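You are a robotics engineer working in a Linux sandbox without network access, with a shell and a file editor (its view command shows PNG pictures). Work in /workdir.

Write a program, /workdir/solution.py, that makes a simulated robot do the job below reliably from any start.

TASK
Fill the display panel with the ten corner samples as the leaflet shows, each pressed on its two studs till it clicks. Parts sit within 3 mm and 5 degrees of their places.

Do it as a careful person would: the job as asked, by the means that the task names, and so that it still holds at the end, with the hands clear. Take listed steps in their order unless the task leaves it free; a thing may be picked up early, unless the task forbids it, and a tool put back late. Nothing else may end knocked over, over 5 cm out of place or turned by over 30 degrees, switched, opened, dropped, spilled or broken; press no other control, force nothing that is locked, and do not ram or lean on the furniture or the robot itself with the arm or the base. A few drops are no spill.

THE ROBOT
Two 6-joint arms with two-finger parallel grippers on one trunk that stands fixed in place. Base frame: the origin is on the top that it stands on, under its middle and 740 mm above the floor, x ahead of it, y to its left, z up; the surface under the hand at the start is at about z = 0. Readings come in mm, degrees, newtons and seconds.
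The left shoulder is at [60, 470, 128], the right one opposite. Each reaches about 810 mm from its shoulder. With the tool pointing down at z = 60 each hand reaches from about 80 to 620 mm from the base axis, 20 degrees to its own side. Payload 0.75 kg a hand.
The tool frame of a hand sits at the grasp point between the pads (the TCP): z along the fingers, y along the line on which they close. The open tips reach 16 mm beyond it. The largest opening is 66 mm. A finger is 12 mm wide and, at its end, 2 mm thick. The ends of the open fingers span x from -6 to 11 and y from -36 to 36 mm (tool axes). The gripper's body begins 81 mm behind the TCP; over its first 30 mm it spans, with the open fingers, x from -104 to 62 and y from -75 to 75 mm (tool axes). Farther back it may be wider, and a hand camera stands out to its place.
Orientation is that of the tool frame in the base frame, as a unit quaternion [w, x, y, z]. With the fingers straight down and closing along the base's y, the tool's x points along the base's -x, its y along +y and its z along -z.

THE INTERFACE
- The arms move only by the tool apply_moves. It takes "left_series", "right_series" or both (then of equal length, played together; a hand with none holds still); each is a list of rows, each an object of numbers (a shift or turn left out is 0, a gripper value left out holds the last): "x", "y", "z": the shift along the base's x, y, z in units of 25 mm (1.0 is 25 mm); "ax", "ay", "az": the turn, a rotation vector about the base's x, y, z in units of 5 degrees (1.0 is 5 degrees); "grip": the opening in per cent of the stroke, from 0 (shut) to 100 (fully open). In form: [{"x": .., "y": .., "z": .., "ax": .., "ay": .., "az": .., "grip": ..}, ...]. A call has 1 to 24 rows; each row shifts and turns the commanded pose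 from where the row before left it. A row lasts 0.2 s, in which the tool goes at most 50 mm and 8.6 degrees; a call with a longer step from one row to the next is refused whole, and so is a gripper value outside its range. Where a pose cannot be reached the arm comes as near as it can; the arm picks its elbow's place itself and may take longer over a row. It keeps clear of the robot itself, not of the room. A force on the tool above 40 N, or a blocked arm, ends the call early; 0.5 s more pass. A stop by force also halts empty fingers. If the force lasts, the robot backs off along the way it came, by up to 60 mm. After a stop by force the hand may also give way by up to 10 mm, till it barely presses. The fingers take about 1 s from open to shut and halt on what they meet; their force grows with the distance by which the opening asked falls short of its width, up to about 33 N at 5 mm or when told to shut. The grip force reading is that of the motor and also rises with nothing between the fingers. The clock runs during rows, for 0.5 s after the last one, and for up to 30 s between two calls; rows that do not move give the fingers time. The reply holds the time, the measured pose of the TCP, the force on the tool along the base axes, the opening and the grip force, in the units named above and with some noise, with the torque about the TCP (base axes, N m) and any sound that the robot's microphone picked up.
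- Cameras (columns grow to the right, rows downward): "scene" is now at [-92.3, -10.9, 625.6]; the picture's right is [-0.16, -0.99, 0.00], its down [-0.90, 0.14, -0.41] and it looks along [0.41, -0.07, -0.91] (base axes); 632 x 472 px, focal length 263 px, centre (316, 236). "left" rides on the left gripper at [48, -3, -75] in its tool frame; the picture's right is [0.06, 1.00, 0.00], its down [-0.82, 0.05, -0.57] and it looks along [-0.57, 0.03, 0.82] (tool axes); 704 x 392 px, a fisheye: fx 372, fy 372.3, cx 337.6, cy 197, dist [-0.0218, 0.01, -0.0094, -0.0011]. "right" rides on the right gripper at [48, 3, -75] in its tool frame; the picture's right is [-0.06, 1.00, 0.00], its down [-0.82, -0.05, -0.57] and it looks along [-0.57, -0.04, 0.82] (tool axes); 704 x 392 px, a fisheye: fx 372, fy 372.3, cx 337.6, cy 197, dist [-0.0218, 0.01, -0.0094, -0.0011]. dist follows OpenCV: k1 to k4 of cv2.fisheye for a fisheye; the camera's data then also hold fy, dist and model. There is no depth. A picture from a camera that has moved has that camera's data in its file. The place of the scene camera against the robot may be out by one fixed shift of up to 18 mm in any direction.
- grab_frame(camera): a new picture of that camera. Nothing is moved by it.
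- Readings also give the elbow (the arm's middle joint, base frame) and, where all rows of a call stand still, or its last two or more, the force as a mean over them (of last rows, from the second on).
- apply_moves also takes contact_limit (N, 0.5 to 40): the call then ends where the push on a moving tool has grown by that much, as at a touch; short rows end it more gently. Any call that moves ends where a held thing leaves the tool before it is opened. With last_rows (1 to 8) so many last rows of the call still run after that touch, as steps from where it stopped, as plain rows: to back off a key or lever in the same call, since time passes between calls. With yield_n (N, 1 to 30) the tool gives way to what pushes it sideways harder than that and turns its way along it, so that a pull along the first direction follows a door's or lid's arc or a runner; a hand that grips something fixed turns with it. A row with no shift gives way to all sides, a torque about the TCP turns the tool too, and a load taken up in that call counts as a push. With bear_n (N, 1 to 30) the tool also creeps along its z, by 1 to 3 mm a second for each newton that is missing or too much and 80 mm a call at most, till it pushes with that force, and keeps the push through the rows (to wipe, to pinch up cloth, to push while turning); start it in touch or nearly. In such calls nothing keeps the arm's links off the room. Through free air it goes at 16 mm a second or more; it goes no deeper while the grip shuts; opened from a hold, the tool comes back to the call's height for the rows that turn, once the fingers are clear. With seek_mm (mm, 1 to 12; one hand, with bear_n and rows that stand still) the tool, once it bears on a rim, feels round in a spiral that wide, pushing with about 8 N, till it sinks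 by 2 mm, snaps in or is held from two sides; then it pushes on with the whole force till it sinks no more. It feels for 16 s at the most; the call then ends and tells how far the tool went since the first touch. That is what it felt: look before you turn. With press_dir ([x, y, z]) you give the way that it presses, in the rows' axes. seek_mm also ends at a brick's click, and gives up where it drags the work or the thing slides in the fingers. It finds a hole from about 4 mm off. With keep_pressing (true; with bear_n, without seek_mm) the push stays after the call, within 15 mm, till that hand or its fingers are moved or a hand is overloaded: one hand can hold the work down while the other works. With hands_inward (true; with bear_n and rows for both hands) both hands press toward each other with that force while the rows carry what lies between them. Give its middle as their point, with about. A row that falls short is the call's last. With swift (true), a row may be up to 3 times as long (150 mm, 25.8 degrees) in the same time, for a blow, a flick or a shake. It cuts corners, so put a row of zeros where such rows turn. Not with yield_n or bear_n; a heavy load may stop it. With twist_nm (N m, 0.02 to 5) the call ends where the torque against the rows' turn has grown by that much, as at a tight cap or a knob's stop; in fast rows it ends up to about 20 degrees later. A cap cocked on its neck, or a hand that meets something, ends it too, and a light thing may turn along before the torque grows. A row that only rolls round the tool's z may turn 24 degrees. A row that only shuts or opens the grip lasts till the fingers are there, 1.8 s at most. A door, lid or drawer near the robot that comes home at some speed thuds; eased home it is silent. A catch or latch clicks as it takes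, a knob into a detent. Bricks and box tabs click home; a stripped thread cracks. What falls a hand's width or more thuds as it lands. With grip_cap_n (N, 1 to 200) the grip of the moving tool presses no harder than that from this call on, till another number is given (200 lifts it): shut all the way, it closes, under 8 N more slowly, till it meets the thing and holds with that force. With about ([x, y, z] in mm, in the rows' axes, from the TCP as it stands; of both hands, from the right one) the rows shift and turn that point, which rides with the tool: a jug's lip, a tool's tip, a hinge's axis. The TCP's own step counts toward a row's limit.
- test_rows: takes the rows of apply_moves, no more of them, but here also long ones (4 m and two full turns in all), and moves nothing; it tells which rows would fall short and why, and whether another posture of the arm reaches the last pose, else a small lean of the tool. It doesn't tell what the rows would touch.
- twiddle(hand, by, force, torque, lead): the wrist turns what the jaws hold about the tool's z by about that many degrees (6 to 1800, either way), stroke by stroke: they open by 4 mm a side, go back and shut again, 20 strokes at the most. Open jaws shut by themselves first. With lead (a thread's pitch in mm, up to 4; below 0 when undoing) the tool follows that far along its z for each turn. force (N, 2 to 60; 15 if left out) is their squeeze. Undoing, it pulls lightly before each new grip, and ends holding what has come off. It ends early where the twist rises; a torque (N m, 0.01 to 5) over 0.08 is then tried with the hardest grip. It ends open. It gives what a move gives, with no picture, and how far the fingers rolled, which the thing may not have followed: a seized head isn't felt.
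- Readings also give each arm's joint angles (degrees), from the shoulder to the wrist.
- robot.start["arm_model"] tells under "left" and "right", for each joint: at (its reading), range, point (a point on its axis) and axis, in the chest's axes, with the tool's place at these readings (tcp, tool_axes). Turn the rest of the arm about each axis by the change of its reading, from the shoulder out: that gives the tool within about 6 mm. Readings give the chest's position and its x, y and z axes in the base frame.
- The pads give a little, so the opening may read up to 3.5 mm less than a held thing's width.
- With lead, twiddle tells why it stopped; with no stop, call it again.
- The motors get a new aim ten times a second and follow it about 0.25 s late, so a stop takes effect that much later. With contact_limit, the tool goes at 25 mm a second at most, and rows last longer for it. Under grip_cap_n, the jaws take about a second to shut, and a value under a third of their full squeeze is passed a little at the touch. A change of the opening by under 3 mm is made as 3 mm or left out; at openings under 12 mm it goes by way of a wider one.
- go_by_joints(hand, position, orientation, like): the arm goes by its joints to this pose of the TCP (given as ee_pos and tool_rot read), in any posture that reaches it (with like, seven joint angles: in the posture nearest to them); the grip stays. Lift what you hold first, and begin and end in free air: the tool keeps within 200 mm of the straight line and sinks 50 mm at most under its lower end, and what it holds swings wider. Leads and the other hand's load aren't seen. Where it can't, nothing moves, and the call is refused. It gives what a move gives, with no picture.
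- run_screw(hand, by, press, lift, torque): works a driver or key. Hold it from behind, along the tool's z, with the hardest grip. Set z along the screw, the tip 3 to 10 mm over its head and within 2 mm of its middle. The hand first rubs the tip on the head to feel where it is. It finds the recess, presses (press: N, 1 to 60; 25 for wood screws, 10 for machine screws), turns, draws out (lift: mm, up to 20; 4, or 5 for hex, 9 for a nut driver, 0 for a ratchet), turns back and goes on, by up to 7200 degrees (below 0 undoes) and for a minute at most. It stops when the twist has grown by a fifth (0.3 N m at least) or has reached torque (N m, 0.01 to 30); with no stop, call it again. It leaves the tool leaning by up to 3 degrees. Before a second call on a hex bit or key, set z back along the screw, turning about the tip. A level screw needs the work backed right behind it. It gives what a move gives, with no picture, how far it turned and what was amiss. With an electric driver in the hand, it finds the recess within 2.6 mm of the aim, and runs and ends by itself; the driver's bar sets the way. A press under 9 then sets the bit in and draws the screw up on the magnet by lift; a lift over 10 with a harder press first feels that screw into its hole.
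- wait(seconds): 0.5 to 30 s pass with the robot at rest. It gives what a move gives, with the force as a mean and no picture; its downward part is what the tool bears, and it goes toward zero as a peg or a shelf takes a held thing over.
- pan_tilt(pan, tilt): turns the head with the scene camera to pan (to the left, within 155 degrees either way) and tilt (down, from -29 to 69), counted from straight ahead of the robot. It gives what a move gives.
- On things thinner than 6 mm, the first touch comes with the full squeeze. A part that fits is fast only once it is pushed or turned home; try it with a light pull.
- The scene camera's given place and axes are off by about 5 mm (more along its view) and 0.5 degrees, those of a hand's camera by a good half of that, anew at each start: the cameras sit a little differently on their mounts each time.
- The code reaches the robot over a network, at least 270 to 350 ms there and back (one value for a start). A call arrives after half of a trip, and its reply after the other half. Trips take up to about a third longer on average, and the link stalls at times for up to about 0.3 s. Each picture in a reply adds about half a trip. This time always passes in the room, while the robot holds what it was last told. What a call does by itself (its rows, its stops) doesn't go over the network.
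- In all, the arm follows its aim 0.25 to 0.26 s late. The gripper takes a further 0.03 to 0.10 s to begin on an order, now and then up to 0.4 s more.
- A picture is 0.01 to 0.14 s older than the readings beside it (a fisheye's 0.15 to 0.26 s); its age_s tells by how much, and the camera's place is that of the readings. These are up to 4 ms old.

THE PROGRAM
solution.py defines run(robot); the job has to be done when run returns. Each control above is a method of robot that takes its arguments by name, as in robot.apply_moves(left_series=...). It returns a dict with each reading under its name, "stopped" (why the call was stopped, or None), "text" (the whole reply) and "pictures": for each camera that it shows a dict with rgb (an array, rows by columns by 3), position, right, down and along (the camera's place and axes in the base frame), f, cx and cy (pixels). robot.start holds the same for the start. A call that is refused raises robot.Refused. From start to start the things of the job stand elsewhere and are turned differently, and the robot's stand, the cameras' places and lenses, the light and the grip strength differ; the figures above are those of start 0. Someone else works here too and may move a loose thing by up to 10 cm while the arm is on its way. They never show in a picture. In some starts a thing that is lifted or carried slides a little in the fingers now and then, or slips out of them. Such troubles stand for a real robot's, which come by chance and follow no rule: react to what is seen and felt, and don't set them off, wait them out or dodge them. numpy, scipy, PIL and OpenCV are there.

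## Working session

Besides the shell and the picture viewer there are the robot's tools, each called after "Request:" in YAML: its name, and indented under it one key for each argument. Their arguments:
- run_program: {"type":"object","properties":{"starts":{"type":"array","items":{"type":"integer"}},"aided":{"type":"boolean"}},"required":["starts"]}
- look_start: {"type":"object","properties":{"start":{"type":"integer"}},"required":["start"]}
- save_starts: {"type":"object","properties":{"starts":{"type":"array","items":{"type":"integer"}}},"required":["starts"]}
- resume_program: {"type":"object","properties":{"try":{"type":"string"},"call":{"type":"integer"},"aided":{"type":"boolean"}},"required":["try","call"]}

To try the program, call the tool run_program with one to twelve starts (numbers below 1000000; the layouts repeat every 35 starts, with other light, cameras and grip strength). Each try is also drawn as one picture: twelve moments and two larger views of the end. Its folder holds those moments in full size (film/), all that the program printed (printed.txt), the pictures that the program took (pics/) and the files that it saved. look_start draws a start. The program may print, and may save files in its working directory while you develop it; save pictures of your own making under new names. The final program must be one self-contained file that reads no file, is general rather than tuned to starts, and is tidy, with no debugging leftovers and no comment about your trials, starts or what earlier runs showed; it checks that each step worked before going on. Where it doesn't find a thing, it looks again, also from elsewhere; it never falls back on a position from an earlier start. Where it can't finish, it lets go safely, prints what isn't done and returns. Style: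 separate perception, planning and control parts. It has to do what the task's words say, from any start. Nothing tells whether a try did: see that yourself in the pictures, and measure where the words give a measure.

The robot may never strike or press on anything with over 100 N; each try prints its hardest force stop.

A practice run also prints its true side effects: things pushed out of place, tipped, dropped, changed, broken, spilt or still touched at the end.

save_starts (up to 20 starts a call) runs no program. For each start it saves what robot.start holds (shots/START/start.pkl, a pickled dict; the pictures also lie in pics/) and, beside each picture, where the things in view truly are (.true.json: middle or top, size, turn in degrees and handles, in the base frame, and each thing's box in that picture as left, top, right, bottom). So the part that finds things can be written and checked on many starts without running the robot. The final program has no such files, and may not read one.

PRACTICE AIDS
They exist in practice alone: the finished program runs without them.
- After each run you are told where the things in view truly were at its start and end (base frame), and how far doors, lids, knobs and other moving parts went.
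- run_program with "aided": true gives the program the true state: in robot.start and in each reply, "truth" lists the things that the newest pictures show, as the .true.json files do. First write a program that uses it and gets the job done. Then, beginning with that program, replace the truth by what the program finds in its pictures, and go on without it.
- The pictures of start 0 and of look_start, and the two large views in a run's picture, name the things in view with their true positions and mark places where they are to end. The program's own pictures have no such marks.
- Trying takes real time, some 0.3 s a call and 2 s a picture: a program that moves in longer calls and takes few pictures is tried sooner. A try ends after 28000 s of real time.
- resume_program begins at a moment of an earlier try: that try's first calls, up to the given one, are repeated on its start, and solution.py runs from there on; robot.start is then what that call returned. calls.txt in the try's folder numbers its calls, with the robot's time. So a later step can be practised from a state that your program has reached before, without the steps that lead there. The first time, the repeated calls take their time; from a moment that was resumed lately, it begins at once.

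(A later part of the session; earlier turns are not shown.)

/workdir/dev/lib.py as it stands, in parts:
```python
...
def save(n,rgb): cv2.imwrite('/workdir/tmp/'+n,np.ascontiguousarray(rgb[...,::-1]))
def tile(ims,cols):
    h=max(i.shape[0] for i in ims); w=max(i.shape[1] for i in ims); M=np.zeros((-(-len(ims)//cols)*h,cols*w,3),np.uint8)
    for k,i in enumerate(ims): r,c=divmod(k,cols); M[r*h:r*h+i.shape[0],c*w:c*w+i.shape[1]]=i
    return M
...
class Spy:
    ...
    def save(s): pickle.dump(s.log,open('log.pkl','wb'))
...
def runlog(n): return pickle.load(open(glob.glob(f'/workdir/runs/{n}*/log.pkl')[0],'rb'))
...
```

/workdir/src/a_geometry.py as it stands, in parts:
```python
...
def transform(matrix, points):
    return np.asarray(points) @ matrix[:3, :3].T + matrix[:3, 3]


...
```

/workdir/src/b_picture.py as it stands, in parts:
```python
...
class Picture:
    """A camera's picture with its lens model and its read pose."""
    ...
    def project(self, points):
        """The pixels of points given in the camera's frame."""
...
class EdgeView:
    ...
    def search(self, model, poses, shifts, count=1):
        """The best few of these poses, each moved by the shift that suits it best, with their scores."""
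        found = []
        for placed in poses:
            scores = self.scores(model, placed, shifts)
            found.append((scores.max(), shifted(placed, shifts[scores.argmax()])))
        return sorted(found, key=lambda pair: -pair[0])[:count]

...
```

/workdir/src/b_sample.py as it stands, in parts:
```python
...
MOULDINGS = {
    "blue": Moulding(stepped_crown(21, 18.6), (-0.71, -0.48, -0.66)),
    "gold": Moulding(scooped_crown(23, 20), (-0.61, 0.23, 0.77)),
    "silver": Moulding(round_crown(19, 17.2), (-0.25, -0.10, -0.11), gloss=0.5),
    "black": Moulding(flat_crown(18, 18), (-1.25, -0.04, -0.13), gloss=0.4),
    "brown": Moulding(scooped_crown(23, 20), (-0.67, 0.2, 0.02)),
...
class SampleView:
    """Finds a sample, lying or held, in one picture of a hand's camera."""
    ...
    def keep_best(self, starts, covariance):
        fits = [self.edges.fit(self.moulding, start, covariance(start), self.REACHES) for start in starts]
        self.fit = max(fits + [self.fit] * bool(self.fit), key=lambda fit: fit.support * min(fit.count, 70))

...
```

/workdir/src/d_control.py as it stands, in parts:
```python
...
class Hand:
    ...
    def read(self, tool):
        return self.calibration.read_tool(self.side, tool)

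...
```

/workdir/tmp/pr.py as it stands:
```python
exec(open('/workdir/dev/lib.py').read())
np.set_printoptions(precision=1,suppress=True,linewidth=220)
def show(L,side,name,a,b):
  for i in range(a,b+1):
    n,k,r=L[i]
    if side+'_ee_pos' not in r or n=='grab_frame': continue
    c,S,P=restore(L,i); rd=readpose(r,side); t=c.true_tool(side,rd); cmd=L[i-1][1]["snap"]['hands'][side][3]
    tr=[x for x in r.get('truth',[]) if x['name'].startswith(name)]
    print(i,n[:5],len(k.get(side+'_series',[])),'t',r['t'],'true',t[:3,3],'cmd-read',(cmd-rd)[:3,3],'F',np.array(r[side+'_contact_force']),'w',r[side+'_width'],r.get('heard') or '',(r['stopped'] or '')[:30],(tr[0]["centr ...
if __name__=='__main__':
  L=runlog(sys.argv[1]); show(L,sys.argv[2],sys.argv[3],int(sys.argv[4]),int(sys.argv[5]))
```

Request:
run_program:
  starts: [1,2,4,5,6,7,8,10]
  aided: true

```text
start 1: the program ran to its end; ended at 556 s after 322 calls; force stops 1, the hardest at 40 N; side effects: none; picture: runs/023_start1/film.png
truly, at the start (base frame, mm): gold corner sample middle [476.0, 343.0, 19.0], turned -24.0 degrees; black corner sample middle [464.0, 210.0, 18.0], turned -89.0 degrees; red corner sample middle [358.0, -240.0, 18.0], turned -77.0 degrees; white corner sample middle [358.0, 210.0, 18.0], turned -91.0 degrees; green corner sample middle [191.0, -245.0, 18.0], turned -117.0 degrees; blue corner sample middle [285.0, -420.0, 19.0], turned -102.0 degrees; silver corner sample middle [495.0, -398.0, 18.0], turned -43.0 degrees; brown corner sample middle [252.0, 210.0, 19.0], turned -94.0 degrees; pink corner sample middle [269.0, 360.0, 18.0], turned 160.0 degrees; orange corner sample middle [463.0, -240.0, 18.0], turned -76.0 degrees; display panel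 middle [357.0, -15.0, 20.0], turned -90.0 degrees; sample job board middle [357.0, -15.0, 5.0], turned -90.0 degrees; leaflet middle [645.0, 3.0, 133.0], turned -88.0 degrees
truly, at the end (base frame, mm): gold corner sample middle [449.0, 50.0, 35.0], turned -90.0 degrees; black corner sample middle [401.0, 50.0, 34.0], turned -90.0 degrees; red corner sample middle [350.0, 50.0, 34.0], turned -90.0 degrees; white corner sample middle [300.0, 50.0, 34.0], turned -90.0 degrees; green corner sample middle [250.0, 50.0, 34.0], turned -90.0 degrees; blue corner sample middle [450.0, -78.0, 35.0], turned -90.0 degrees; silver corner sample middle [401.0, -78.0, 34.0], turned -90.0 degrees; brown corner sample middle [349.0, -78.0, 35.0], turned -90.0 degrees; pink corner sample middle [301.0, -78.0, 34.0], turned -90.0 degrees; orange corner sample middle [250.0, -78.0, 34.0], turned -90.0 degrees; yellow shirt middle [424.0, 509.0, 36.0], its own corners (two of the hem, then the upper outer ends) [[319.0, 494.0, 6.0], [408.0, 469.0, 6.0], [493.0, 448.0, 12.0], [353.0, 565.0, 5.0]], the middle of its top edge [525.0, 559.0, 12.0], 21% lying open; shirt tray middle [422.0, 505.0, 45.0], turned -90.0 degrees; display panel middle [357.0, -14.0, 20.0], turned -90.0 degrees
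The pink sample: the left hand was stopped: stopped in row 2 (left hand): the force on the tool passed its limit at 40 N (the readings are from after the stop); the commanded pose is now the measured one.
All ten samples have clicked onto the panel.

start 2: the program ran to its end; ended at 522 s after 307 calls; force stops 0; side effects: none; picture: runs/023_start2/film.png
truly, at the start (base frame, mm): gold corner sample middle [456.0, 320.0, 19.0], turned 2.0 degrees; black corner sample middle [464.0, 210.0, 18.0], turned -89.0 degrees; red corner sample middle [358.0, -240.0, 18.0], turned -77.0 degrees; white corner sample middle [358.0, 210.0, 18.0], turned -91.0 degrees; green corner sample middle [202.0, -239.0, 18.0], turned -166.0 degrees; blue corner sample middle [245.0, -387.0, 19.0], turned -140.0 degrees; silver corner sample middle [501.0, -400.0, 18.0], turned 168.0 degrees; brown corner sample middle [252.0, 210.0, 19.0], turned -94.0 degrees; pink corner sample middle [212.0, 381.0, 18.0], turned 90.0 degrees; orange corner sample middle [476.0, -282.0, 18.0], turned 173.0 degrees; display panel middle [357.0, -15.0, 20.0], turned -90.0 degrees; sample job board middle [357.0, -15.0, 5.0], turned -90.0 degrees; leaflet middle [647.0, -1.0, 133.0], turned -90.0 degrees; yellow shirt middle [424.0, 509.0, 36.0], its own corners (two of the hem, then the upper outer ends) [[319.0, 494.0, 6.0], [407.0, 469.0, 6.0], [493.0, 448.0, 12.0], [353.0, 565.0, 5.0]], the middle of its top edge [525.0, 559.0, 12.0], 21% lying open; shirt tray middle [422.0, 505.0, 45.0], turned -90.0 degrees
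truly, at the end (base frame, mm): gold corner sample middle [448.0, 50.0, 35.0], turned -90.0 degrees; black corner sample middle [400.0, 50.0, 34.0], turned -90.0 degrees; red corner sample middle [349.0, 50.0, 34.0], turned -90.0 degrees; white corner sample middle [298.0, 51.0, 34.0], turned -90.0 degrees; green corner sample middle [249.0, 51.0, 34.0], turned -90.0 degrees; blue corner sample middle [448.0, -78.0, 35.0], turned -90.0 degrees; silver corner sample middle [399.0, -78.0, 34.0], turned -90.0 degrees; brown corner sample middle [348.0, -78.0, 35.0], turned -90.0 degrees; pink corner sample middle [299.0, -77.0, 34.0], turned -90.0 degrees; orange corner sample middle [248.0, -77.0, 34.0], turned -91.0 degrees; yellow shirt middle [424.0, 509.0, 36.0], its own corners (two of the hem, then the upper outer ends) [[319.0, 494.0, 6.0], [407.0, 469.0, 6.0], [493.0, 448.0, 12.0], [353.0, 565.0, 5.0]], the middle of its top edge [525.0, 559.0, 12.0], 21% lying open; shirt tray middle [422.0, 505.0, 45.0], turned -90.0 degrees; display panel middle [356.0, -14.0, 20.0], turned -90.0 degrees; sample job board middle [357.0, -15.0, 5.0], turned -90.0 degrees
All ten samples have clicked onto the panel.

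start 4: the program ran to its end; ended at 657 s after 344 calls; force stops 0; side effects: none; picture: runs/023_start4/film.png
truly, at the start (base frame, mm): gold corner sample middle [469.0, 355.0, 19.0], turned 15.0 degrees; black corner sample middle [464.0, 210.0, 18.0], turned -89.0 degrees; red corner sample middle [358.0, -240.0, 18.0], turned -77.0 degrees; white corner sample middle [358.0, 210.0, 18.0], turned -91.0 degrees; green corner sample middle [197.0, -232.0, 18.0], turned 34.0 degrees; blue corner sample middle [196.0, -368.0, 19.0], turned 77.0 degrees; silver corner sample middle [435.0, -449.0, 17.0], turned -119.0 degrees; brown corner sample middle [172.0, 195.0, 17.0], turned -14.0 degrees; pink corner sample middle [217.0, 372.0, 18.0], turned -95.0 degrees; orange corner sample middle [521.0, -312.0, 17.0], turned -163.0 degrees; display panel middle [357.0, -15.0, 20.0], turned -90.0 degrees; sample job board middle [357.0, -15.0, 5.0], turned -90.0 degrees; leaflet middle [639.0, -4.0, 133.0], turned -91.0 degrees
truly, at the end (base frame, mm): gold corner sample middle [448.0, 48.0, 35.0], turned -90.0 degrees; black corner sample middle [400.0, 49.0, 34.0], turned -90.0 degrees; red corner sample middle [349.0, 49.0, 34.0], turned -90.0 degrees; white corner sample middle [299.0, 49.0, 34.0], turned -90.0 degrees; green corner sample middle [249.0, 49.0, 34.0], turned -90.0 degrees; blue corner sample middle [448.0, -80.0, 35.0], turned -90.0 degrees; silver corner sample middle [399.0, -79.0, 34.0], turned -90.0 degrees; brown corner sample middle [348.0, -79.0, 35.0], turned -90.0 degrees; pink corner sample middle [299.0, -79.0, 34.0], turned -90.0 degrees; orange corner sample middle [248.0, -79.0, 34.0], turned -91.0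 degrees; yellow shirt middle [424.0, 509.0, 36.0], its own corners (two of the hem, then the upper outer ends) [[319.0, 494.0, 6.0], [408.0, 469.0, 6.0], [493.0, 448.0, 12.0], [353.0, 565.0, 5.0]], the middle of its top edge [525.0, 559.0, 12.0], 21% lying open; shirt tray middle [422.0, 505.0, 45.0], turned -90.0 degrees; display panel middle [356.0, -15.0, 20.0], turned -90.0 degrees; sample job board middle [357.0, -15.0, 5.0], turned -90.0 degrees
All ten samples have clicked onto the panel.

start 5: the program ran to its end; ended at 585 s after 300 calls; force stops 0; side effects: none; picture: runs/023_start5/film.png
truly, at the start (base frame, mm): gold corner sample middle [417.0, 345.0, 19.0], turned -78.0 degrees; black corner sample middle [464.0, 210.0, 18.0], turned -89.0 degrees; red corner sample middle [314.0, -291.0, 18.0], turned 101.0 degrees; white corner sample middle [358.0, 210.0, 18.0], turned -91.0 degrees; green corner sample middle [183.0, -228.0, 16.0], turned 111.0 degrees; blue corner sample middle [268.0, -442.0, 18.0], turned -132.0 degrees; silver corner sample middle [397.0, -443.0, 17.0], turned 111.0 degrees; brown corner sample middle [217.0, 192.0, 19.0], turned -30.0 degrees; pink corner sample middle [229.0, 368.0, 18.0], turned 118.0 degrees; orange corner sample middle [463.0, -240.0, 18.0], turned -76.0 degrees; display panel middle [357.0, -15.0, 20.0], turned -90.0 degrees; sample job board middle [357.0, -15.0, 5.0], turned -90.0 degrees; leaflet middle [643.0, -22.0, 133.0], turned -91.0 degrees
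truly, at the end (base frame, mm): gold corner sample middle [448.0, 50.0, 35.0], turned -90.0 degrees; black corner sample middle [400.0, 50.0, 34.0], turned -90.0 degrees; red corner sample middle [349.0, 49.0, 34.0], turned -90.0 degrees; white corner sample middle [299.0, 49.0, 34.0], turned -90.0 degrees; green corner sample middle [249.0, 49.0, 34.0], turned -90.0 degrees; blue corner sample middle [449.0, -78.0, 35.0], turned -90.0 degrees; silver corner sample middle [400.0, -78.0, 34.0], turned -90.0 degrees; brown corner sample middle [348.0, -79.0, 35.0], turned -90.0 degrees; pink corner sample middle [300.0, -79.0, 34.0], turned -90.0 degrees; orange corner sample middle [249.0, -79.0, 34.0], turned -90.0 degrees; yellow shirt middle [424.0, 509.0, 36.0], its own corners (two of the hem, then the upper outer ends) [[319.0, 494.0, 6.0], [408.0, 469.0, 6.0], [493.0, 448.0, 12.0], [353.0, 565.0, 5.0]], the middle of its top edge [525.0, 559.0, 12.0], 21% lying open; shirt tray middle [422.0, 505.0, 45.0], turned -90.0 degrees; display panel middle [356.0, -15.0, 20.0], turned -90.0 degrees
All ten samples have clicked onto the panel.

start 6: the program ran to its end; ended at 587 s after 310 calls; force stops 0; side effects: none; picture: runs/023_start6/film.png
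truly, at the start (base frame, mm): gold corner sample middle [417.0, 345.0, 19.0], turned -78.0 degrees; black corner sample middle [464.0, 210.0, 18.0], turned -89.0 degrees; red corner sample middle [358.0, -240.0, 18.0], turned -77.0 degrees; white corner sample middle [358.0, 210.0, 18.0], turned -91.0 degrees; green corner sample middle [165.0, -227.0, 13.0], turned 109.0 degrees; blue corner sample middle [207.0, -372.0, 19.0], turned -74.0 degrees; silver corner sample middle [418.0, -452.0, 16.0], turned -20.0 degrees; brown corner sample middle [210.0, 213.0, 19.0], turned -176.0 degrees; pink corner sample middle [259.0, 357.0, 18.0], turned 102.0 degrees; orange corner sample middle [463.0, -240.0, 18.0], turned -76.0 degrees; display panel middle [357.0, -15.0, 20.0], turned -90.0 degrees; sample job board middle [357.0, -15.0, 5.0], turned -90.0 degrees; leaflet middle [645.0, 13.0, 133.0], turned -89.0 degrees
truly, at the end (base frame, mm): gold corner sample middle [449.0, 50.0, 35.0], turned -89.0 degrees; black corner sample middle [401.0, 49.0, 34.0], turned -90.0 degrees; red corner sample middle [350.0, 49.0, 34.0], turned -90.0 degrees; white corner sample middle [299.0, 49.0, 34.0], turned -90.0 degrees; green corner sample middle [250.0, 48.0, 34.0], turned -90.0 degrees; blue corner sample middle [451.0, -78.0, 35.0], turned -89.0 degrees; silver corner sample middle [401.0, -79.0, 34.0], turned -90.0 degrees; brown corner sample middle [350.0, -79.0, 35.0], turned -90.0 degrees; pink corner sample middle [302.0, -79.0, 34.0], turned -89.0 degrees; orange corner sample middle [251.0, -80.0, 34.0], turned -91.0 degrees; yellow shirt middle [424.0, 509.0, 36.0], its own corners (two of the hem, then the upper outer ends) [[319.0, 494.0, 6.0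], [407.0, 469.0, 6.0], [493.0, 448.0, 12.0], [353.0, 565.0, 5.0]], the middle of its top edge [525.0, 559.0, 12.0], 21% lying open; shirt tray middle [422.0, 505.0, 45.0], turned -90.0 degrees; display panel middle [357.0, -15.0, 20.0], turned -90.0 degrees; sample job board middle [357.0, -15.0, 5.0], turned -90.0 degrees
The silver sample: it isn't where it was seen.
All ten samples have clicked onto the panel.

start 7: the program ran to its end; ended at 579 s after 298 calls; force stops 0; side effects: none; picture: runs/023_start7/film.png
truly, at the start (base frame, mm): gold corner sample middle [476.0, 374.0, 19.0], turned -1.0 degrees; black corner sample middle [464.0, 210.0, 18.0], turned -89.0 degrees; red corner sample middle [358.0, -240.0, 18.0], turned -77.0 degrees; white corner sample middle [358.0, 210.0, 18.0], turned -91.0 degrees; green corner sample middle [180.0, -244.0, 17.0], turned -161.0 degrees; blue corner sample middle [226.0, -423.0, 19.0], turned -175.0 degrees; silver corner sample middle [501.0, -421.0, 18.0], turned 21.0 degrees; brown corner sample middle [187.0, 207.0, 18.0], turned -129.0 degrees; pink corner sample middle [289.0, 346.0, 18.0], turned -75.0 degrees; orange corner sample middle [463.0, -240.0, 18.0], turned -76.0 degrees; display panel middle [357.0, -15.0, 20.0], turned -90.0 degrees; sample job board middle [357.0, -15.0, 5.0], turned -90.0 degrees; leaflet middle [647.0, -1.0, 133.0], turned -90.0 degrees
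truly, at the end (base frame, mm): gold corner sample middle [448.0, 51.0, 35.0], turned -90.0 degrees; black corner sample middle [400.0, 51.0, 34.0], turned -90.0 degrees; red corner sample middle [349.0, 51.0, 34.0], turned -90.0 degrees; white corner sample middle [358.0, 210.0, 18.0], turned -91.0 degrees; green corner sample middle [180.0, -244.0, 17.0], turned -161.0 degrees; blue corner sample middle [449.0, -77.0, 35.0], turned -90.0 degrees; silver corner sample middle [400.0, -77.0, 34.0], turned -89.0 degrees; brown corner sample middle [348.0, -77.0, 35.0], turned -90.0 degrees; pink corner sample middle [289.0, 346.0, 18.0], turned -75.0 degrees; orange corner sample middle [463.0, -240.0, 18.0], turned -76.0 degrees; yellow shirt middle [424.0, 509.0, 36.0], its own corners (two of the hem, then the upper outer ends) [[319.0, 494.0, 6.0], [408.0, 469.0, 6.0], [493.0, 448.0, 12.0], [353.0, 565.0, 5.0]], the middle of its top edge [525.0, 559.0, 12.0], 21% lying open; shirt tray middle [422.0, 505.0, 45.0], turned -90.0 degrees; display panel middle [356.0, -13.0, 20.0], turned -90.0 degrees
The pink sample: it isn't where it was seen.
The pink sample: it isn't where it was seen.
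The pink sample: it isn't where it was seen.
The pink sample: it is not in sight.
The pink sample: it isn't where it was seen.
The pink sample: it isn't where it was seen.
The pink sample: it isn't where it was seen.
The pink sample: it is not in sight.
The pink sample: it isn't where it was seen.
The pink sample: it isn't where it was seen.
Not on the panel: pink, white, orange, green.

start 8: the program ran to its end; ended at 479 s after 259 calls; force stops 0; side effects: none; picture: runs/023_start8/film.png
truly, at the start (base frame, mm): gold corner sample middle [495.0, 343.0, 19.0], turned 69.0 degrees; black corner sample middle [464.0, 210.0, 18.0], turned -89.0 degrees; red corner sample middle [358.0, -240.0, 18.0], turned -77.0 degrees; white corner sample middle [373.0, 246.0, 18.0], turned 92.0 degrees; green corner sample middle [221.0, -222.0, 18.0], turned 98.0 degrees; blue corner sample middle [247.0, -449.0, 18.0], turned 83.0 degrees; silver corner sample middle [465.0, -431.0, 18.0], turned -49.0 degrees; brown corner sample middle [212.0, 204.0, 19.0], turned 6.0 degrees; pink corner sample middle [259.0, 344.0, 18.0], turned -105.0 degrees; orange corner sample middle [463.0, -240.0, 18.0], turned -76.0 degrees; display panel middle [357.0, -15.0, 20.0], turned -90.0 degrees; sample job board middle [357.0, -15.0, 5.0], turned -90.0 degrees; leaflet middle [647.0, -1.0, 133.0], turned -90.0 degrees; yellow shirt middle [424.0, 509.0, 36.0], its own corners (two of the hem, then the upper outer ends) [[319.0, 494.0, 6.0], [408.0, 469.0, 6.0], [493.0, 448.0, 12.0], [353.0, 565.0, 5.0]], the middle of its top edge [525.0, 559.0, 12.0], 21% lying open; shirt tray middle [422.0, 505.0, 45.0], turned -90.0 degrees
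truly, at the end (base frame, mm): gold corner sample middle [449.0, 49.0, 35.0], turned -90.0 degrees; black corner sample middle [401.0, 49.0, 34.0], turned -90.0 degrees; red corner sample middle [350.0, 49.0, 34.0], turned -90.0 degrees; white corner sample middle [373.0, 246.0, 18.0], turned 93.0 degrees; green corner sample middle [221.0, -222.0, 18.0], turned 98.0 degrees; blue corner sample middle [450.0, -79.0, 35.0], turned -90.0 degrees; silver corner sample middle [401.0, -79.0, 34.0], turned -90.0 degrees; brown corner sample middle [349.0, -79.0, 35.0], turned -90.0 degrees; pink corner sample middle [259.0, 345.0, 18.0], turned -105.0 degrees; orange corner sample middle [463.0, -240.0, 18.0], turned -76.0 degrees; yellow shirt middle [424.0, 509.0, 36.0], its own corners (two of the hem, then the upper outer ends) [[319.0, 494.0, 6.0], [408.0, 469.0, 6.0], [493.0, 448.0, 12.0], [353.0, 565.0, 5.0]], the middle of its top edge [525.0, 559.0, 12.0], 21% lying open; shirt tray middle [422.0, 505.0, 45.0], turned -90.0 degrees; display panel middle [357.0, -15.0, 20.0], turned -90.0 degrees
The pink sample: it isn't where it was seen.
The pink sample: it isn't where it was seen.
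The pink sample: it isn't where it was seen.
The pink sample: it isn't where it was seen.
The pink sample: it isn't where it was seen.
The pink sample: it isn't where it was seen.
The pink sample: it is not in sight.
The pink sample: it isn't where it was seen.
The pink sample: it isn't where it was seen.
The pink sample: it isn't where it was seen.
Not on the panel: pink, white, orange, green.

start 10: the program ran to its end; ended at 529 s after 292 calls; force stops 0; side effects: none; picture: runs/023_start10/film.png
truly, at the start (base frame, mm): gold corner sample middle [354.0, 353.0, 19.0], turned 10.0 degrees; black corner sample middle [464.0, 210.0, 18.0], turned -89.0 degrees; red corner sample middle [358.0, -240.0, 18.0], turned -77.0 degrees; white corner sample middle [358.0, 210.0, 18.0], turned -91.0 degrees; green corner sample middle [213.0, -237.0, 18.0], turned 122.0 degrees; blue corner sample middle [295.0, -430.0, 19.0], turned -59.0 degrees; silver corner sample middle [427.0, -373.0, 18.0], turned 99.0 degrees; brown corner sample middle [252.0, 210.0, 19.0], turned -94.0 degrees; pink corner sample middle [229.0, 352.0, 18.0], turned 82.0 degrees; orange corner sample middle [463.0, -240.0, 18.0], turned -76.0 degrees; display panel middle [357.0, -15.0, 20.0], turned -90.0 degrees; sample job board middle [357.0, -15.0, 5.0], turned -90.0 degrees; leaflet middle [645.0, -21.0, 133.0], turned -90.0 degrees
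truly, at the end (base frame, mm): gold corner sample middle [450.0, 47.0, 35.0], turned -90.0 degrees; black corner sample middle [402.0, 47.0, 34.0], turned -90.0 degrees; red corner sample middle [351.0, 48.0, 34.0], turned -88.0 degrees; white corner sample middle [301.0, 47.0, 34.0], turned -90.0 degrees; green corner sample middle [251.0, 47.0, 34.0], turned -90.0 degrees; blue corner sample middle [451.0, -81.0, 35.0], turned -90.0 degrees; silver corner sample middle [402.0, -81.0, 34.0], turned -90.0 degrees; brown corner sample middle [350.0, -81.0, 35.0], turned -90.0 degrees; pink corner sample middle [302.0, -81.0, 34.0], turned -90.0 degrees; orange corner sample middle [251.0, -81.0, 34.0], turned -90.0 degrees; yellow shirt middle [424.0, 509.0, 36.0], its own corners (two of the hem, then the upper outer ends) [[319.0, 494.0, 6.0], [408.0, 469.0, 6.0], [493.0, 448.0, 12.0], [353.0, 565.0, 5.0]], the middle of its top edge [525.0, 559.0, 12.0], 21% lying open; shirt tray middle [422.0, 505.0, 45.0], turned -90.0 degrees; display panel middle [358.0, -17.0, 20.0], turned -90.0 degrees; sample job board middle [357.0, -15.0, 5.0], turned -90.0 degrees
All ten samples have clicked onto the panel.
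```

```bash
cd /workdir; cat > tmp/an.sh <<'E'
#!/bin/bash
# anomalies of runs
for d in "$@"; do echo "--- $d"; grep -v -E "holes|  panel (left|right) \(.*0\.[789]|took gap|apply_moves  snap|in grip True|lying [a-z]+ True (0\.[89]|1\.)|== |  done |it sank and|survey \[\]|held True 0\.[89]|test_rows" /workdir/runs/$d/trace.txt | cut -c1-${W:-170} | head -${N:-14}; done
E
chmod +x tmp/an.sh; tmp/an.sh 023_start{1,2,4,5,6,7,8,10}; sort -k2 -n tmp/sv2.txt | head -5; wc -l tmp/sv2.txt
```

```text
--- 023_start1
 91   164   seek F [-3.2 -4.5  9.9]
188   327   lying pink True 0.73 191 moved [3.3 1.2 0.1 0.1 0.  0.6] z,tilt [9.1 0.1] ([269.0, 360.0, 18.0], 160.0, 0, [9.0, 26.0])
209   358    ! apply_moves stopped in row 2 (left hand): the force on the tool passed its limit at 40 N (the readings are from after the   
209   358 SETBACK in press the left hand was stopped: stopped in row 2 (left hand): the force on the tool passed its limit at 40 N (the readings are from after the stop);
228   389   press left in grip False [ 3.1 -7.8 28. ] w 17.3
240   410   press right tips True [ 0.7  1.2 19.8] w 41.8
311   535   seek F [ 0.  -0.1  9.6]
322   556 end real 1064
--- 023_start2
 94   166   seek F [-0.1  0.4  9.5]
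186   313   press right in grip False [ 1.6  1.8 20.4] w 18.7
198   337   press left tips True [ 0.9 -0.5 21.9] w 41.9
204   346   lying pink True 0.61 171 moved [-1.  -2.8  0.9 -0.3 -0.9 -0.7] z,tilt [9.9 0.9] ([212.0, 381.0, 18.0], 90.0, 0, [9.0, 26.0])
206   348   lying pink True 0.72 166 moved [ 0.4 -0.1  0.5 -0.1  1.   0.2] z,tilt [10.4  0.5] ([212.0, 381.0, 18.0], 90.0, 0, [9.0, 26.0])
228   382   lying pink True 0.69 159 moved [-0.  -0.1  0.8  0.1  0.4  0.1] z,tilt [25.8  0.4] ([300.0, -77.0, 34.0], -90.0, 0, [25.0, 42.0])
231   388   lying white True 0.74 254 moved [-1.5  7.8  1.5 -0.1  0.4 -0.8] z,tilt [10.5  0.4] ([357.0, 210.0, 18.0], -91.0, 0, [9.0, 27.0])
273   467   seek F [ 1.6 -1.2  9.3]
307   522 end real 974
--- 023_start4
 50   100   put down
 70   139   seek F [-0.8 -0.8 10.6]
128   249   seek F [-0.3 -1.2  9.5]
143   276   lying black True 0.72 205 moved [ 1.1  1.  -0.3  0.1  1.2  1.7] z,tilt [8.7 1.3] ([464.0, 210.0, 18.0], -89.0, 0, [9.0, 27.0])
216   409   seek F [-0.   0.8  9.7]
232   437   lying pink True 0.72 125 moved [-1.4  4.   0.6 -0.   0.2  0.7] z,tilt [9.6 0.2] ([217.0, 372.0, 18.0], -95.0, 0, [9.0, 26.0])
254   470   lying pink True 0.71 120 moved [-0.7 -0.2 -0.9 -0.5  1.6  0. ] z,tilt [24.1  1.7] ([300.0, -79.0, 34.0], -90.0, 0, [25.0, 42.0])
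257   477   lying white True 0.79 248 moved [-0.7  6.2  0.  -0.2  0.3 -0.8] z,tilt [9.  0.4] ([358.0, 210.0, 18.0], -91.0, 0, [9.0, 27.0])
274   518   seek F [-0.3  0.5  9.6]
294   551   held True 1.0 122 slid [-0.2  1.3  1.3  5.4  0.1 -0. ]
305   584   seek F [0.  0.1 9.7]
344   656 end real 1160
--- 023_start5
 40    98   seek F [-0.1 -0.3  9.4]
 94   197   seek F [0.3 0.2 9.7]
109   223   lying black True 0.78 221 moved [-1.5 -2.4  1.4  0.   0.3  1.6] z,tilt [10.4  0.3] ([464.0, 210.0, 18.0], -89.0, 0, [9.0, 27.0])
124   257   seek F [ 0.2 -0.2  9.7]
179   361   seek F [-0.  -0.3  9.5]
193   385   lying pink True 0.66 185 moved [ 0.4  1.5  1.2 -0.7 -0.2 -1.8] z,tilt [10.2  0.7] ([229.0, 368.0, 18.0], 118.0, 0, [9.0, 26.0])
195   387   lying pink True 0.61 172 moved [ 0.2  0.4 -0.2  0.8 -0.4  0. ] z,tilt [10.   0.7] ([229.0, 368.0, 18.0], 118.0, 0, [9.0, 26.0])
218   428   lying white True 0.77 242 moved [ 0.4  3.3  1.8 -0.2  0.8 -0.6] z,tilt [10.8  0.8] ([358.0, 210.0, 18.0], -91.0, 0, [9.0, 27.0])
262   508   seek F [-0.3 -1.4  9.5]
289   563   seek F [-0.5 -0.6  9.6]
300   584 end real 1145
--- 023_start6
 32    67   held True 0.74 144 slid [ 0.8  1.8 -0.1  2.1 -0.  -0.1]
 40    97   seek F [-3.  -1.8  9.7]
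 41    97   held True 0.77 147 slid [ 0.5  0.1  1.4  0.1 -4.7 -0.3]
 83   164   lying silver False 0.37 51 moved [23.4 14.4  0.5  1.3 -1.6 16.3] z,tilt [4. 7.] ([379.0, -522.0, 9.0], -8.0, 0, [0.0, 17.0])
 85   166   lying silver False 0.59 63 moved [ 22.6   4.6  -4.8   8.7  -1.7 -21.3] z,tilt [0.2 0.3] ([379.0, -522.0, 9.0], -8.0, 0, [0.0, 17.0])
 85   166 SETBACK in take it isn't where it was seen
208   399   lying pink True 0.69 194 moved [-0.   1.  -1.2  0.   0.4 -3.9] z,tilt [7.8 0.4] ([259.0, 357.0, 18.0], 102.0, 0, [9.0, 26.0])
275   526   seek F [-2.1  0.5  9.4]
310   587 end real 1109
--- 023_start7
 37    76   put down
102   197   seek F [0.1 0.  9.3]
111   219   seek F [-0.7 -0.8  9.1]
150   279   lying black True 0.7 200 moved [-0.2 -0.2  0.4 -0.5  0.6  0.1] z,tilt [25.4  0.8] ([400.0, 50.0, 34.0], -90.0, 0, [25.0, 43.0])
173   334   seek F [ 0.  -0.   9.5]
215   417   lying pink False 0.53 146 moved [ 2.1  6.6 -0.4  0.7  0.  -0.5] z,tilt [8.6 0.7] ([289.0, 346.0, 18.0], -75.0, 0, [9.0, 26.0])
217   419   lying pink False 0.56 158 moved [ 1.9  6.4 -0.2  0.2  0.1 -0.6] z,tilt [8.8 0.2] ([289.0, 346.0, 18.0], -75.0, 0, [9.0, 26.0])
217   419 SETBACK in take it isn't where it was seen
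223   432   lying pink False 0.31 83 moved [-1.3 -3.2 -1.9 -0.2 -0.9 -6.4] z,tilt [7.1 0.9] ([289.0, 346.0, 18.0], -75.0, 0, [9.0, 26.0])
225   434   lying pink False 0.35 95 moved [-1.1 -3.1 -0.9  0.7  1.1 -6.6] z,tilt [8.1 1.3] ([289.0, 346.0, 18.0], -75.0, 0, [9.0, 26.0])
225   434 SETBACK in take it isn't where it was seen
234   453   lying pink False 0.41 111 moved [  0.9   5.    0.1   0.3   1.1 -18.4] z,tilt [9.1 1.1] ([289.0, 346.0, 18.0], -75.0, 0, [9.0, 26.0])
236   455   lying pink False 0.36 105 moved [  1.5   5.2   0.5   0.3   0.9 -19.3] z,tilt [9.5 1. ] ([289.0, 346.0, 18.0], -75.0, 0, [9.0, 26.0])
236   455 SETBACK in take it isn't where it was seen
--- 023_start8
185   336   lying pink False 0.55 153 moved [ 1.4 -0.7 -1.3  0.1  0.2 -0.5] z,tilt [7.7 0.2] ([259.0, 345.0, 18.0], -105.0, 0, [9.0, 26.0])
187   338   lying pink False 0.52 148 moved [ 1.3 -0.6 -1.6  0.5  0.2 -0.5] z,tilt [7.4 0.5] ([259.0, 345.0, 18.0], -105.0, 0, [9.0, 26.0])
187   338 SETBACK in take it isn't where it was seen
192   350   lying pink False 0.44 135 moved [-3.1 -5.8 -1.2  0.6  1.2 11.5] z,tilt [7.8 1.3] ([259.0, 345.0, 18.0], -105.0, 0, [9.0, 26.0])
194   353   lying pink False 0.42 132 moved [-3.2 -5.5 -1.9  0.4  0.9 11.5] z,tilt [7.1 1. ] ([259.0, 345.0, 18.0], -105.0, 0, [9.0, 26.0])
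194   353 SETBACK in take it isn't where it was seen
200   367   lying pink False 0.46 129 moved [ 4.   5.6 -1.8 -0.4  0.4 17.6] z,tilt [7.2 0.5] ([259.0, 345.0, 18.0], -105.0, 0, [9.0, 26.0])
202   369   lying pink False 0.43 121 moved [ 3.6  5.5 -2.1 -0.2  0.2 17.6] z,tilt [6.9 0.3] ([259.0, 345.0, 18.0], -105.0, 0, [9.0, 26.0])
202   369 SETBACK in take it isn't where it was seen
208   381   lying pink False 0.38 108 moved [ 2.1  3.4 -0.1 -0.4 -2.   8.3] z,tilt [8.9 2. ] ([259.0, 345.0, 18.0], -105.0, 0, [9.0, 26.0])
210   384   lying pink False 0.39 111 moved [ 2.2  3.   0.3  0.1 -1.8  8.2] z,tilt [9.3 1.8] ([259.0, 345.0, 18.0], -105.0, 0, [9.0, 26.0])
210   384 SETBACK in take it isn't where it was seen
215   393   lying pink False 0.38 106 moved [-0.6  0.5 -1.4  0.4 -0.9 -0.3] z,tilt [7.6 1. ] ([259.0, 345.0, 18.0], -105.0, 0, [9.0, 26.0])
217   395   lying pink False 0.41 116 moved [-0.4  0.5 -1.4  0.3 -0.6 -0.7] z,tilt [7.6 0.7] ([259.0, 345.0, 18.0], -105.0, 0, [9.0, 26.0])
--- 023_start10
 93   172   seek F [1.1 0.8 9.1]
178   329   seek F [-3.2 -1.5  9.3]
193   355   lying pink True 0.68 182 moved [ 0.7 -0.1  0.6 -0.3  0.2  0.8] z,tilt [9.6 0.4] ([229.0, 352.0, 18.0], 82.0, 0, [9.0, 26.0])
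256   470   seek F [ 0.2 -1.5  9.5]
292   529 end real 1057
40 0.61 273 [ 3.41 -7.43 -6.57] 1.0
34 0.64 286 [ 16.47 -18.27   1.88] -0.6
3 0.65 291 [-9.22  8.5  -2.01] -0.3
2 0.68 303 [-14.76  10.98   3.28] -0.0
23 0.71 315 [ 8.14 -7.92  0.85] 0.2
80 tmp/sv2.txt
```

```bash
cd /workdir && cat > tmp/v6.py <<'E'
# overlay of lying/held fits: run:index ...; green = agreed, red = not
exec(open('/workdir/dev/lib.py').read())
ims=[]; cache={}
for a in sys.argv[1:]:
    run,i=a.split(':'); i=int(i)
    if run not in cache: cache={run:runlog(run)}
    L=cache[run]; n,k,r=L[i]; side=list(r['pictures'])[0]
    p=Picture(r['pictures'][side]); p.clear=k['clear'].astype(np.float32); m=MOULDINGS[k['name']]
    v=SampleView(p,m); v.keep_best([k['placed']],lambda _:np.eye(6)*.01); f=v.fit; z=3
    im=cv2.resize(p.rgb,None,fx=z,fy=z,interpolation=cv2.INTER_CUBIC); raw=im.copy()
    px=p.project(transform(f.placed,f.points))
    for q,o in zip(px,f.agreed): cv2.circle(im,tuple(np.round(((q+.5)*z-.5)*16).astype(int)),20,(0,160,0) if o else (255,0,0),-1,cv2.LINE_AA,4)
    lo=np.maximum(px.min(0)-12,0).astype(int)*z; hi=(px.max(0)+12).astype(int)*z
    ims+=[x[lo[1]:hi[1],lo[0]:hi[0]] for x in (raw,im)]; print(a,round(f.support,2))
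save('a.png',tile(ims,2))
E
OMP_NUM_THREADS=1 python tmp/v6.py 023_start7:215 023_start8:185
```

```text
023_start7:215 0.52
023_start8:185 0.54
```

View /workdir/tmp/a.png

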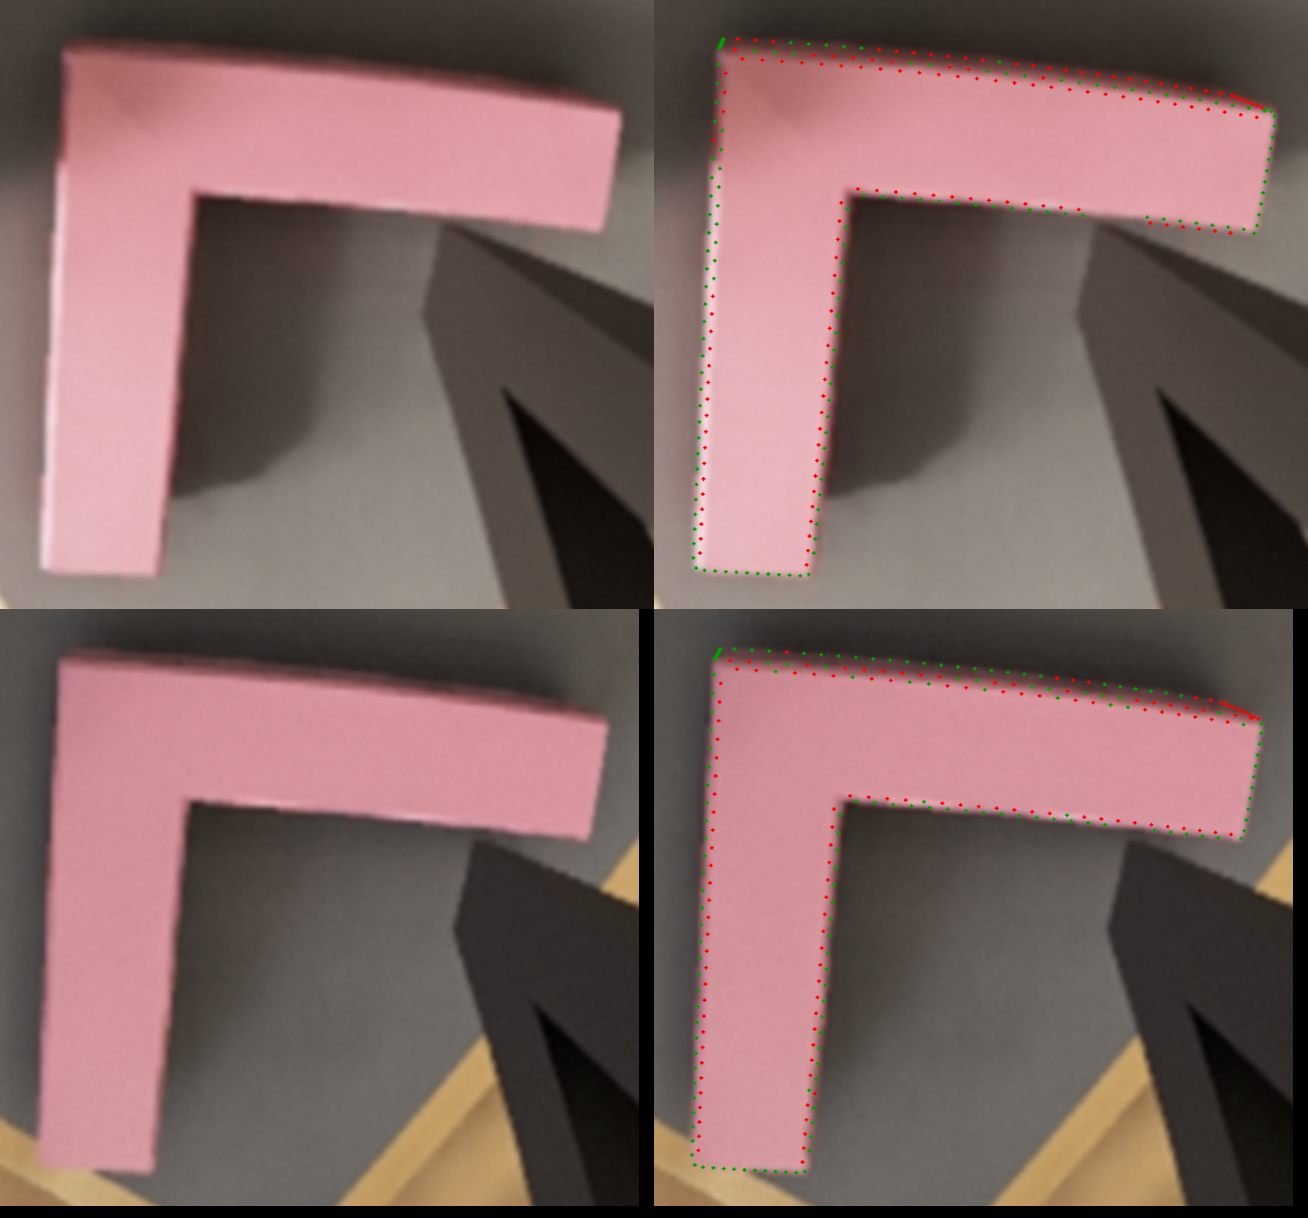

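```bash
cd /workdir && sed -n '/^196/,/^243/p' runs/023_start1/trace.txt | cut -c1-150; OMP_NUM_THREADS=1 timeout 500 python tmp/pr.py 023_start1 left pink 202 230 | cut -c1-170;  OMP_NUM_THREADS=1 timeout 500 python tmp/pr.py 023_start2 right red 178 190 | cut -c1-170
```

```text
196   340   holes [ 2.2  0.8 39.   2.5  1.1 39.6] (400, 0.88) F [-2.7  5.7 -0.9]
200   345   holes [1.3 0.2 6.3 1.3 0.2 5.9] (229, 0.89) F [ 3.4 -8.2 -0.1]
202   348   holes [0.7 0.  1.5 0.7 0.  1.7] (215, 0.91) F [ 1.8 -3.6  9.2]
209   358    ! apply_moves stopped in row 2 (left hand): the force on the tool passed its limit at 40 N (the readings are from after the   
209   358 SETBACK in press the left hand was stopped: stopped in row 2 (left hand): the force on the tool passed its limit at 40 N (the readings are f
216   371   held True 0.87 109 slid [-2.3  0.1 -3.8  0.3 -0.5  0.5]
216   371   holes [-1.1  2.4 42.  -0.7  2.8 42.9] (385, 0.86) F [-2.7  6.3 -0.9]
218   374   holes [ 0.8 -0.9  8.1  0.7 -1.   7.9] (212, 0.89) F [ 0.3 -0.2  1. ]
223   381   holes [ 0.8  0.   1.7  0.7 -0.1  1.8] (191, 0.91) F [ 1.4 -1.   3.9]
228   389   press left in grip False [ 3.1 -7.8 28. ] w 17.3
240   410    ! apply_moves  snap 
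240   410   press right tips True [ 0.7  1.2 19.8] w 41.8
243   413   done pink [355.  -11.5   0. ] ([301.0, -78.0, 34.0], -90.0, 0, [25.0, 42.0]) ([357.0, -14.0, 20.0], -90.0, 0, [9.0, 31.0]) real 835
203 apply 3 t 350.9 true [294.5 -51.   47.1] cmd-read [-2.3  4.7 -8.4] F [ 1.  -1.7  9.1] w 17.3   ([301.0, -78.0, 35.0], -90.0, [25.0, 44.0])
204 apply 2 t 352.1 true [294.5 -51.   47. ] cmd-read [ -3.4   6.9 -14.3] F [ 3.9 -5.9 15.1] w 17.3   ([301.0, -78.0, 35.0], -90.0, [25.0, 44.0])
205 apply 2 t 353.3 true [294.6 -51.1  46.6] cmd-read [ -4.5   9.2 -19.8] F [ 2.6 -3.8 17.6] w 17.3   ([301.0, -78.0, 35.0], -90.0, [25.0, 44.0])
206 apply 2 t 354.6 true [294.5 -50.9  46.5] cmd-read [ -5.5  11.2 -25.5] F [ 2.7 -5.1 20.1] w 17.3   ([301.0, -78.0, 35.0], -90.0, [25.0, 44.0])
207 apply 2 t 355.9 true [294.5 -50.8  46.5] cmd-read [ -6.6  13.4 -31.3] F [ 2.6 -5.9 24. ] w 17.3   ([301.0, -78.0, 35.0], -90.0, [25.0, 44.0])
208 apply 2 t 357.1 true [294.2 -50.4  46. ] cmd-read [ -7.4  15.3 -36.6] F [ 2.8 -7.5 23.5] w 17.4   ([301.0, -77.0, 35.0], -90.0, [25.0, 44.0])
209 apply 2 t 358.5 true [293.2 -49.4  43.2] cmd-read [ -7.5  16.6 -39.5] F [0.  1.7 3.6] w 17.3  stopped in row 2 (left hand):  ([301.0, -78.0, 35.0], -90.0, [26.0, 44.0
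210 apply 2 t 359.7 true [293.3 -49.6  43.5] cmd-read [ 1.3 -3.2 16.3] F [ 2.9 -3.4  4.2] w 17.3   ([301.0, -78.0, 35.0], -90.0, [26.0, 45.0])
211 apply 3 t 361.1 true [293.2 -48.1  72.2] cmd-read [ 1.6 -4.6 32.1] F [ 1.1 -2.  -2.9] w 17.3   ([301.0, -76.0, 63.0], -90.0, [54.0, 72.0])
212 go_by 0 t 362.2 true [293.2 -48.7  74. ] cmd-read [ 1.6 -4.  30.2] F [-1.3  2.6 -0.1] w 17.3   ([301.0, -77.0, 65.0], -90.0, [56.0, 74.0])
213 apply 13 t 365.7 true [355.5 265.1  86.6] cmd-read [ 0.5 -2.   9. ] F [ 2.6 -1.1 -0.8] w 17.3   ([364.0, 237.0, 78.0], -90.0, [68.0, 87.0])
215 apply 13 t 370.8 true [292.8 -52.6  83.8] cmd-read [ 2.3 -2.1 10.8] F [-3.2  6.2 -2.6] w 17.3   ([300.0, -81.0, 75.0], -91.0, [66.0, 85.0])
217 apply 5 t 373.9 true [293.8 -49.3  50. ] cmd-read [ 2.9 -1.1  6.1] F [ 0.3 -0.2  1. ] w 17.3   ([302.0, -77.0, 41.0], -90.0, [32.0, 50.0])
219 apply 2 t 376.3 true [293.2 -49.3  46.4] cmd-read [ 1.  -3.9 19.6] F [ 3.  -5.2 -0.3] w 17.3   ([301.0, -77.0, 38.0], -90.0, [29.0, 46.0])
220 apply 2 t 377.6 true [293.2 -48.7  47.4] cmd-read [ 1.5 -5.8 24.5] F [ 0.2  0.3 -3. ] w 17.3   ([301.0, -76.0, 39.0], -90.0, [30.0, 48.0])
221 apply 2 t 378.9 true [293.5 -50.   48.9] cmd-read [ 0.9 -5.3 23.6] F [ 2.4 -3.9 -1.4] w 17.3   ([301.0, -78.0, 40.0], -90.0, [32.0, 49.0])
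222 apply 8 t 381.3 true [292.9 -49.5  43.5] cmd-read [ 0.3 -0.9  3.3] F [ 1.4 -1.   3.9] w 17.3   ([301.0, -77.0, 35.0], -90.0, [26.0, 44.0])
224 apply 3 t 383.8 true [293.1 -49.6  42.9] cmd-read [-2.2  4.  -7.4] F [ 1.1 -2.1 10.3] w 17.3   ([301.0, -77.0, 35.0], -90.0, [26.0, 44.0])
225 apply 2 t 385.0 true [293.1 -49.5  42.8] cmd-read [ -3.3   6.1 -13.2] F [ 2.8 -3.9 14.1] w 17.3   ([301.0, -77.0, 35.0], -90.0, [26.0, 44.0])
226 apply 2 t 386.3 true [293.  -49.5  42.7] cmd-read [ -4.3   8.3 -18.9] F [ 3.2 -7.6 18.7] w 17.3   ([301.0, -77.0, 35.0], -90.0, [26.0, 44.0])
227 apply 2 t 387.5 true [293.  -49.5  42.7] cmd-read [ -5.3  10.5 -24.7] F [ 4.1 -7.  22.6] w 17.3   ([301.0, -77.0, 35.0], -90.0, [25.0, 44.0])
228 apply 2 t 388.8 true [293.  -49.5  42.6] cmd-read [ -6.4  12.7 -30.3] F [ 3.1 -7.8 28. ] w 17.3   ([301.0, -77.0, 35.0], -90.0, [25.0, 44.0])
229 apply 5 t 390.6 true [293.3 -50.   43.3] cmd-read [ 1.5 -3.9 16.5] F [ 2.1 -4.5  4.4] w 17.3   ([301.0, -78.0, 35.0], -90.0, [26.0, 45.0])
230 apply 1 t 391.8 true [292.9 -50.1  43.5] cmd-read [ 1.9 -3.8 16.3] F [ 0.2  0.8 -1. ] w 23.4   ([301.0, -78.0, 35.0], -90.0, [26.0, 43.0])
178 apply 2 t 302.1 true [354.1  28.2  64.5] cmd-read [1.1 3.7 8.6] F [-3.7 -5.5 -1. ] w 18.7   ([350.0, 51.0, 48.0], -90.0, [38.0, 58.0])
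179 apply 2 t 303.4 true [352.7  29.6  63.3] cmd-read [0.8 3.5 6.8] F [-1.  -1.7  0.5] w 18.7   ([349.0, 52.0, 47.0], -90.0, [37.0, 56.0])
180 apply 2 t 304.6 true [351.8  29.1  59.4] cmd-read [2.  2.8 7.8] F [-2.8 -5.4 -0.7] w 18.7   ([348.0, 51.0, 43.0], -90.0, [33.0, 52.0])
181 apply 6 t 306.6 true [353.2  27.6  52. ] cmd-read [-1.   0.9 -1.6] F [ 0.4 -1.6  7. ] w 18.7   ([349.0, 50.0, 35.0], -90.0, [26.0, 44.0])
183 apply 3 t 308.9 true [353.3  27.6  50.9] cmd-read [ -2.7  -4.5 -12.3] F [ 2.5  3.5 16.4] w 18.7   ([349.0, 50.0, 35.0], -90.0, [25.0, 45.0])
184 apply 2 t 310.1 true [353.3  27.6  50.8] cmd-read [ -4.1  -6.7 -18.3] F [-0.8  0.3 15.7] w 18.7   ([349.0, 50.0, 35.0], -90.0, [25.0, 45.0])
185 apply 2 t 311.3 true [352.9  27.   49. ] cmd-read [ -5.   -8.1 -22.5] F [ 0.8  2.1 19.1] w 18.7   ([349.0, 50.0, 35.0], -90.0, [25.0, 45.0])
186 apply 2 t 312.6 true [353.   26.9  48.9] cmd-read [ -6.5 -10.1 -28.3] F [ 1.6  1.8 20.4] w 18.7   ([349.0, 50.0, 35.0], -90.0, [24.0, 45.0])
187 apply 4 t 314.2 true [352.7  27.5  50.7] cmd-read [ 2.6  2.5 10.5] F [-0.5 -1.5  0.7] w 18.7   ([349.0, 50.0, 36.0], -90.0, [27.0, 46.0])
188 apply 1 t 315.4 true [352.4  28.2  50.6] cmd-read [ 2.9  1.8 10.6] F [-1.9 -2.7 -0.4] w 24.7   ([349.0, 50.0, 35.0], -90.0, [26.0, 44.0])
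189 apply 4 t 317.1 true [352.6  28.7  83.6] cmd-read [ 1.5  2.5 26.6] F [ 1.3  0.5 -2.5] w 28.9   ([349.0, 50.0, 35.0], -90.0, [26.0, 44.0])
```

```bash
cd /workdir && cat > tmp/pst.py <<'E'
exec(open('/workdir/dev/lib.py').read())
import re,collections
C=collections.Counter(); F=collections.defaultdict(list)
for d in sorted(glob.glob('/workdir/runs/02[23]*')):
    lines=open(d+'/trace.txt').read().splitlines(); last=0
    for l in lines:
        i=int(l.split()[0]) if l.split() and l.split()[0].isdigit() else None
        if ' holes ' in l: last=i
        m=re.search(r'press (\w+) in grip (\w+) \[(.*)\]',l)
        if m: C[(i-last,m[2])]+=1; F[m[2]].append(float(m[3].split()[2]))
print(sorted(C.items())); print({k:np.percentile(v,[0,10,50,90,100]) for k,v in F.items()})
E
python tmp/pst.py
```

```text
[((1, 'True'), 5), ((2, 'True'), 13), ((3, 'True'), 40), ((4, 'False'), 1), ((4, 'True'), 39), ((5, 'False'), 1), ((5, 'True'), 11), ((6, 'True'), 2)]
{'True': array([16.8, 18.6, 22. , 25.7, 28.2]), 'False': array([20.4 , 21.16, 24.2 , 27.24, 28.  ])}
```

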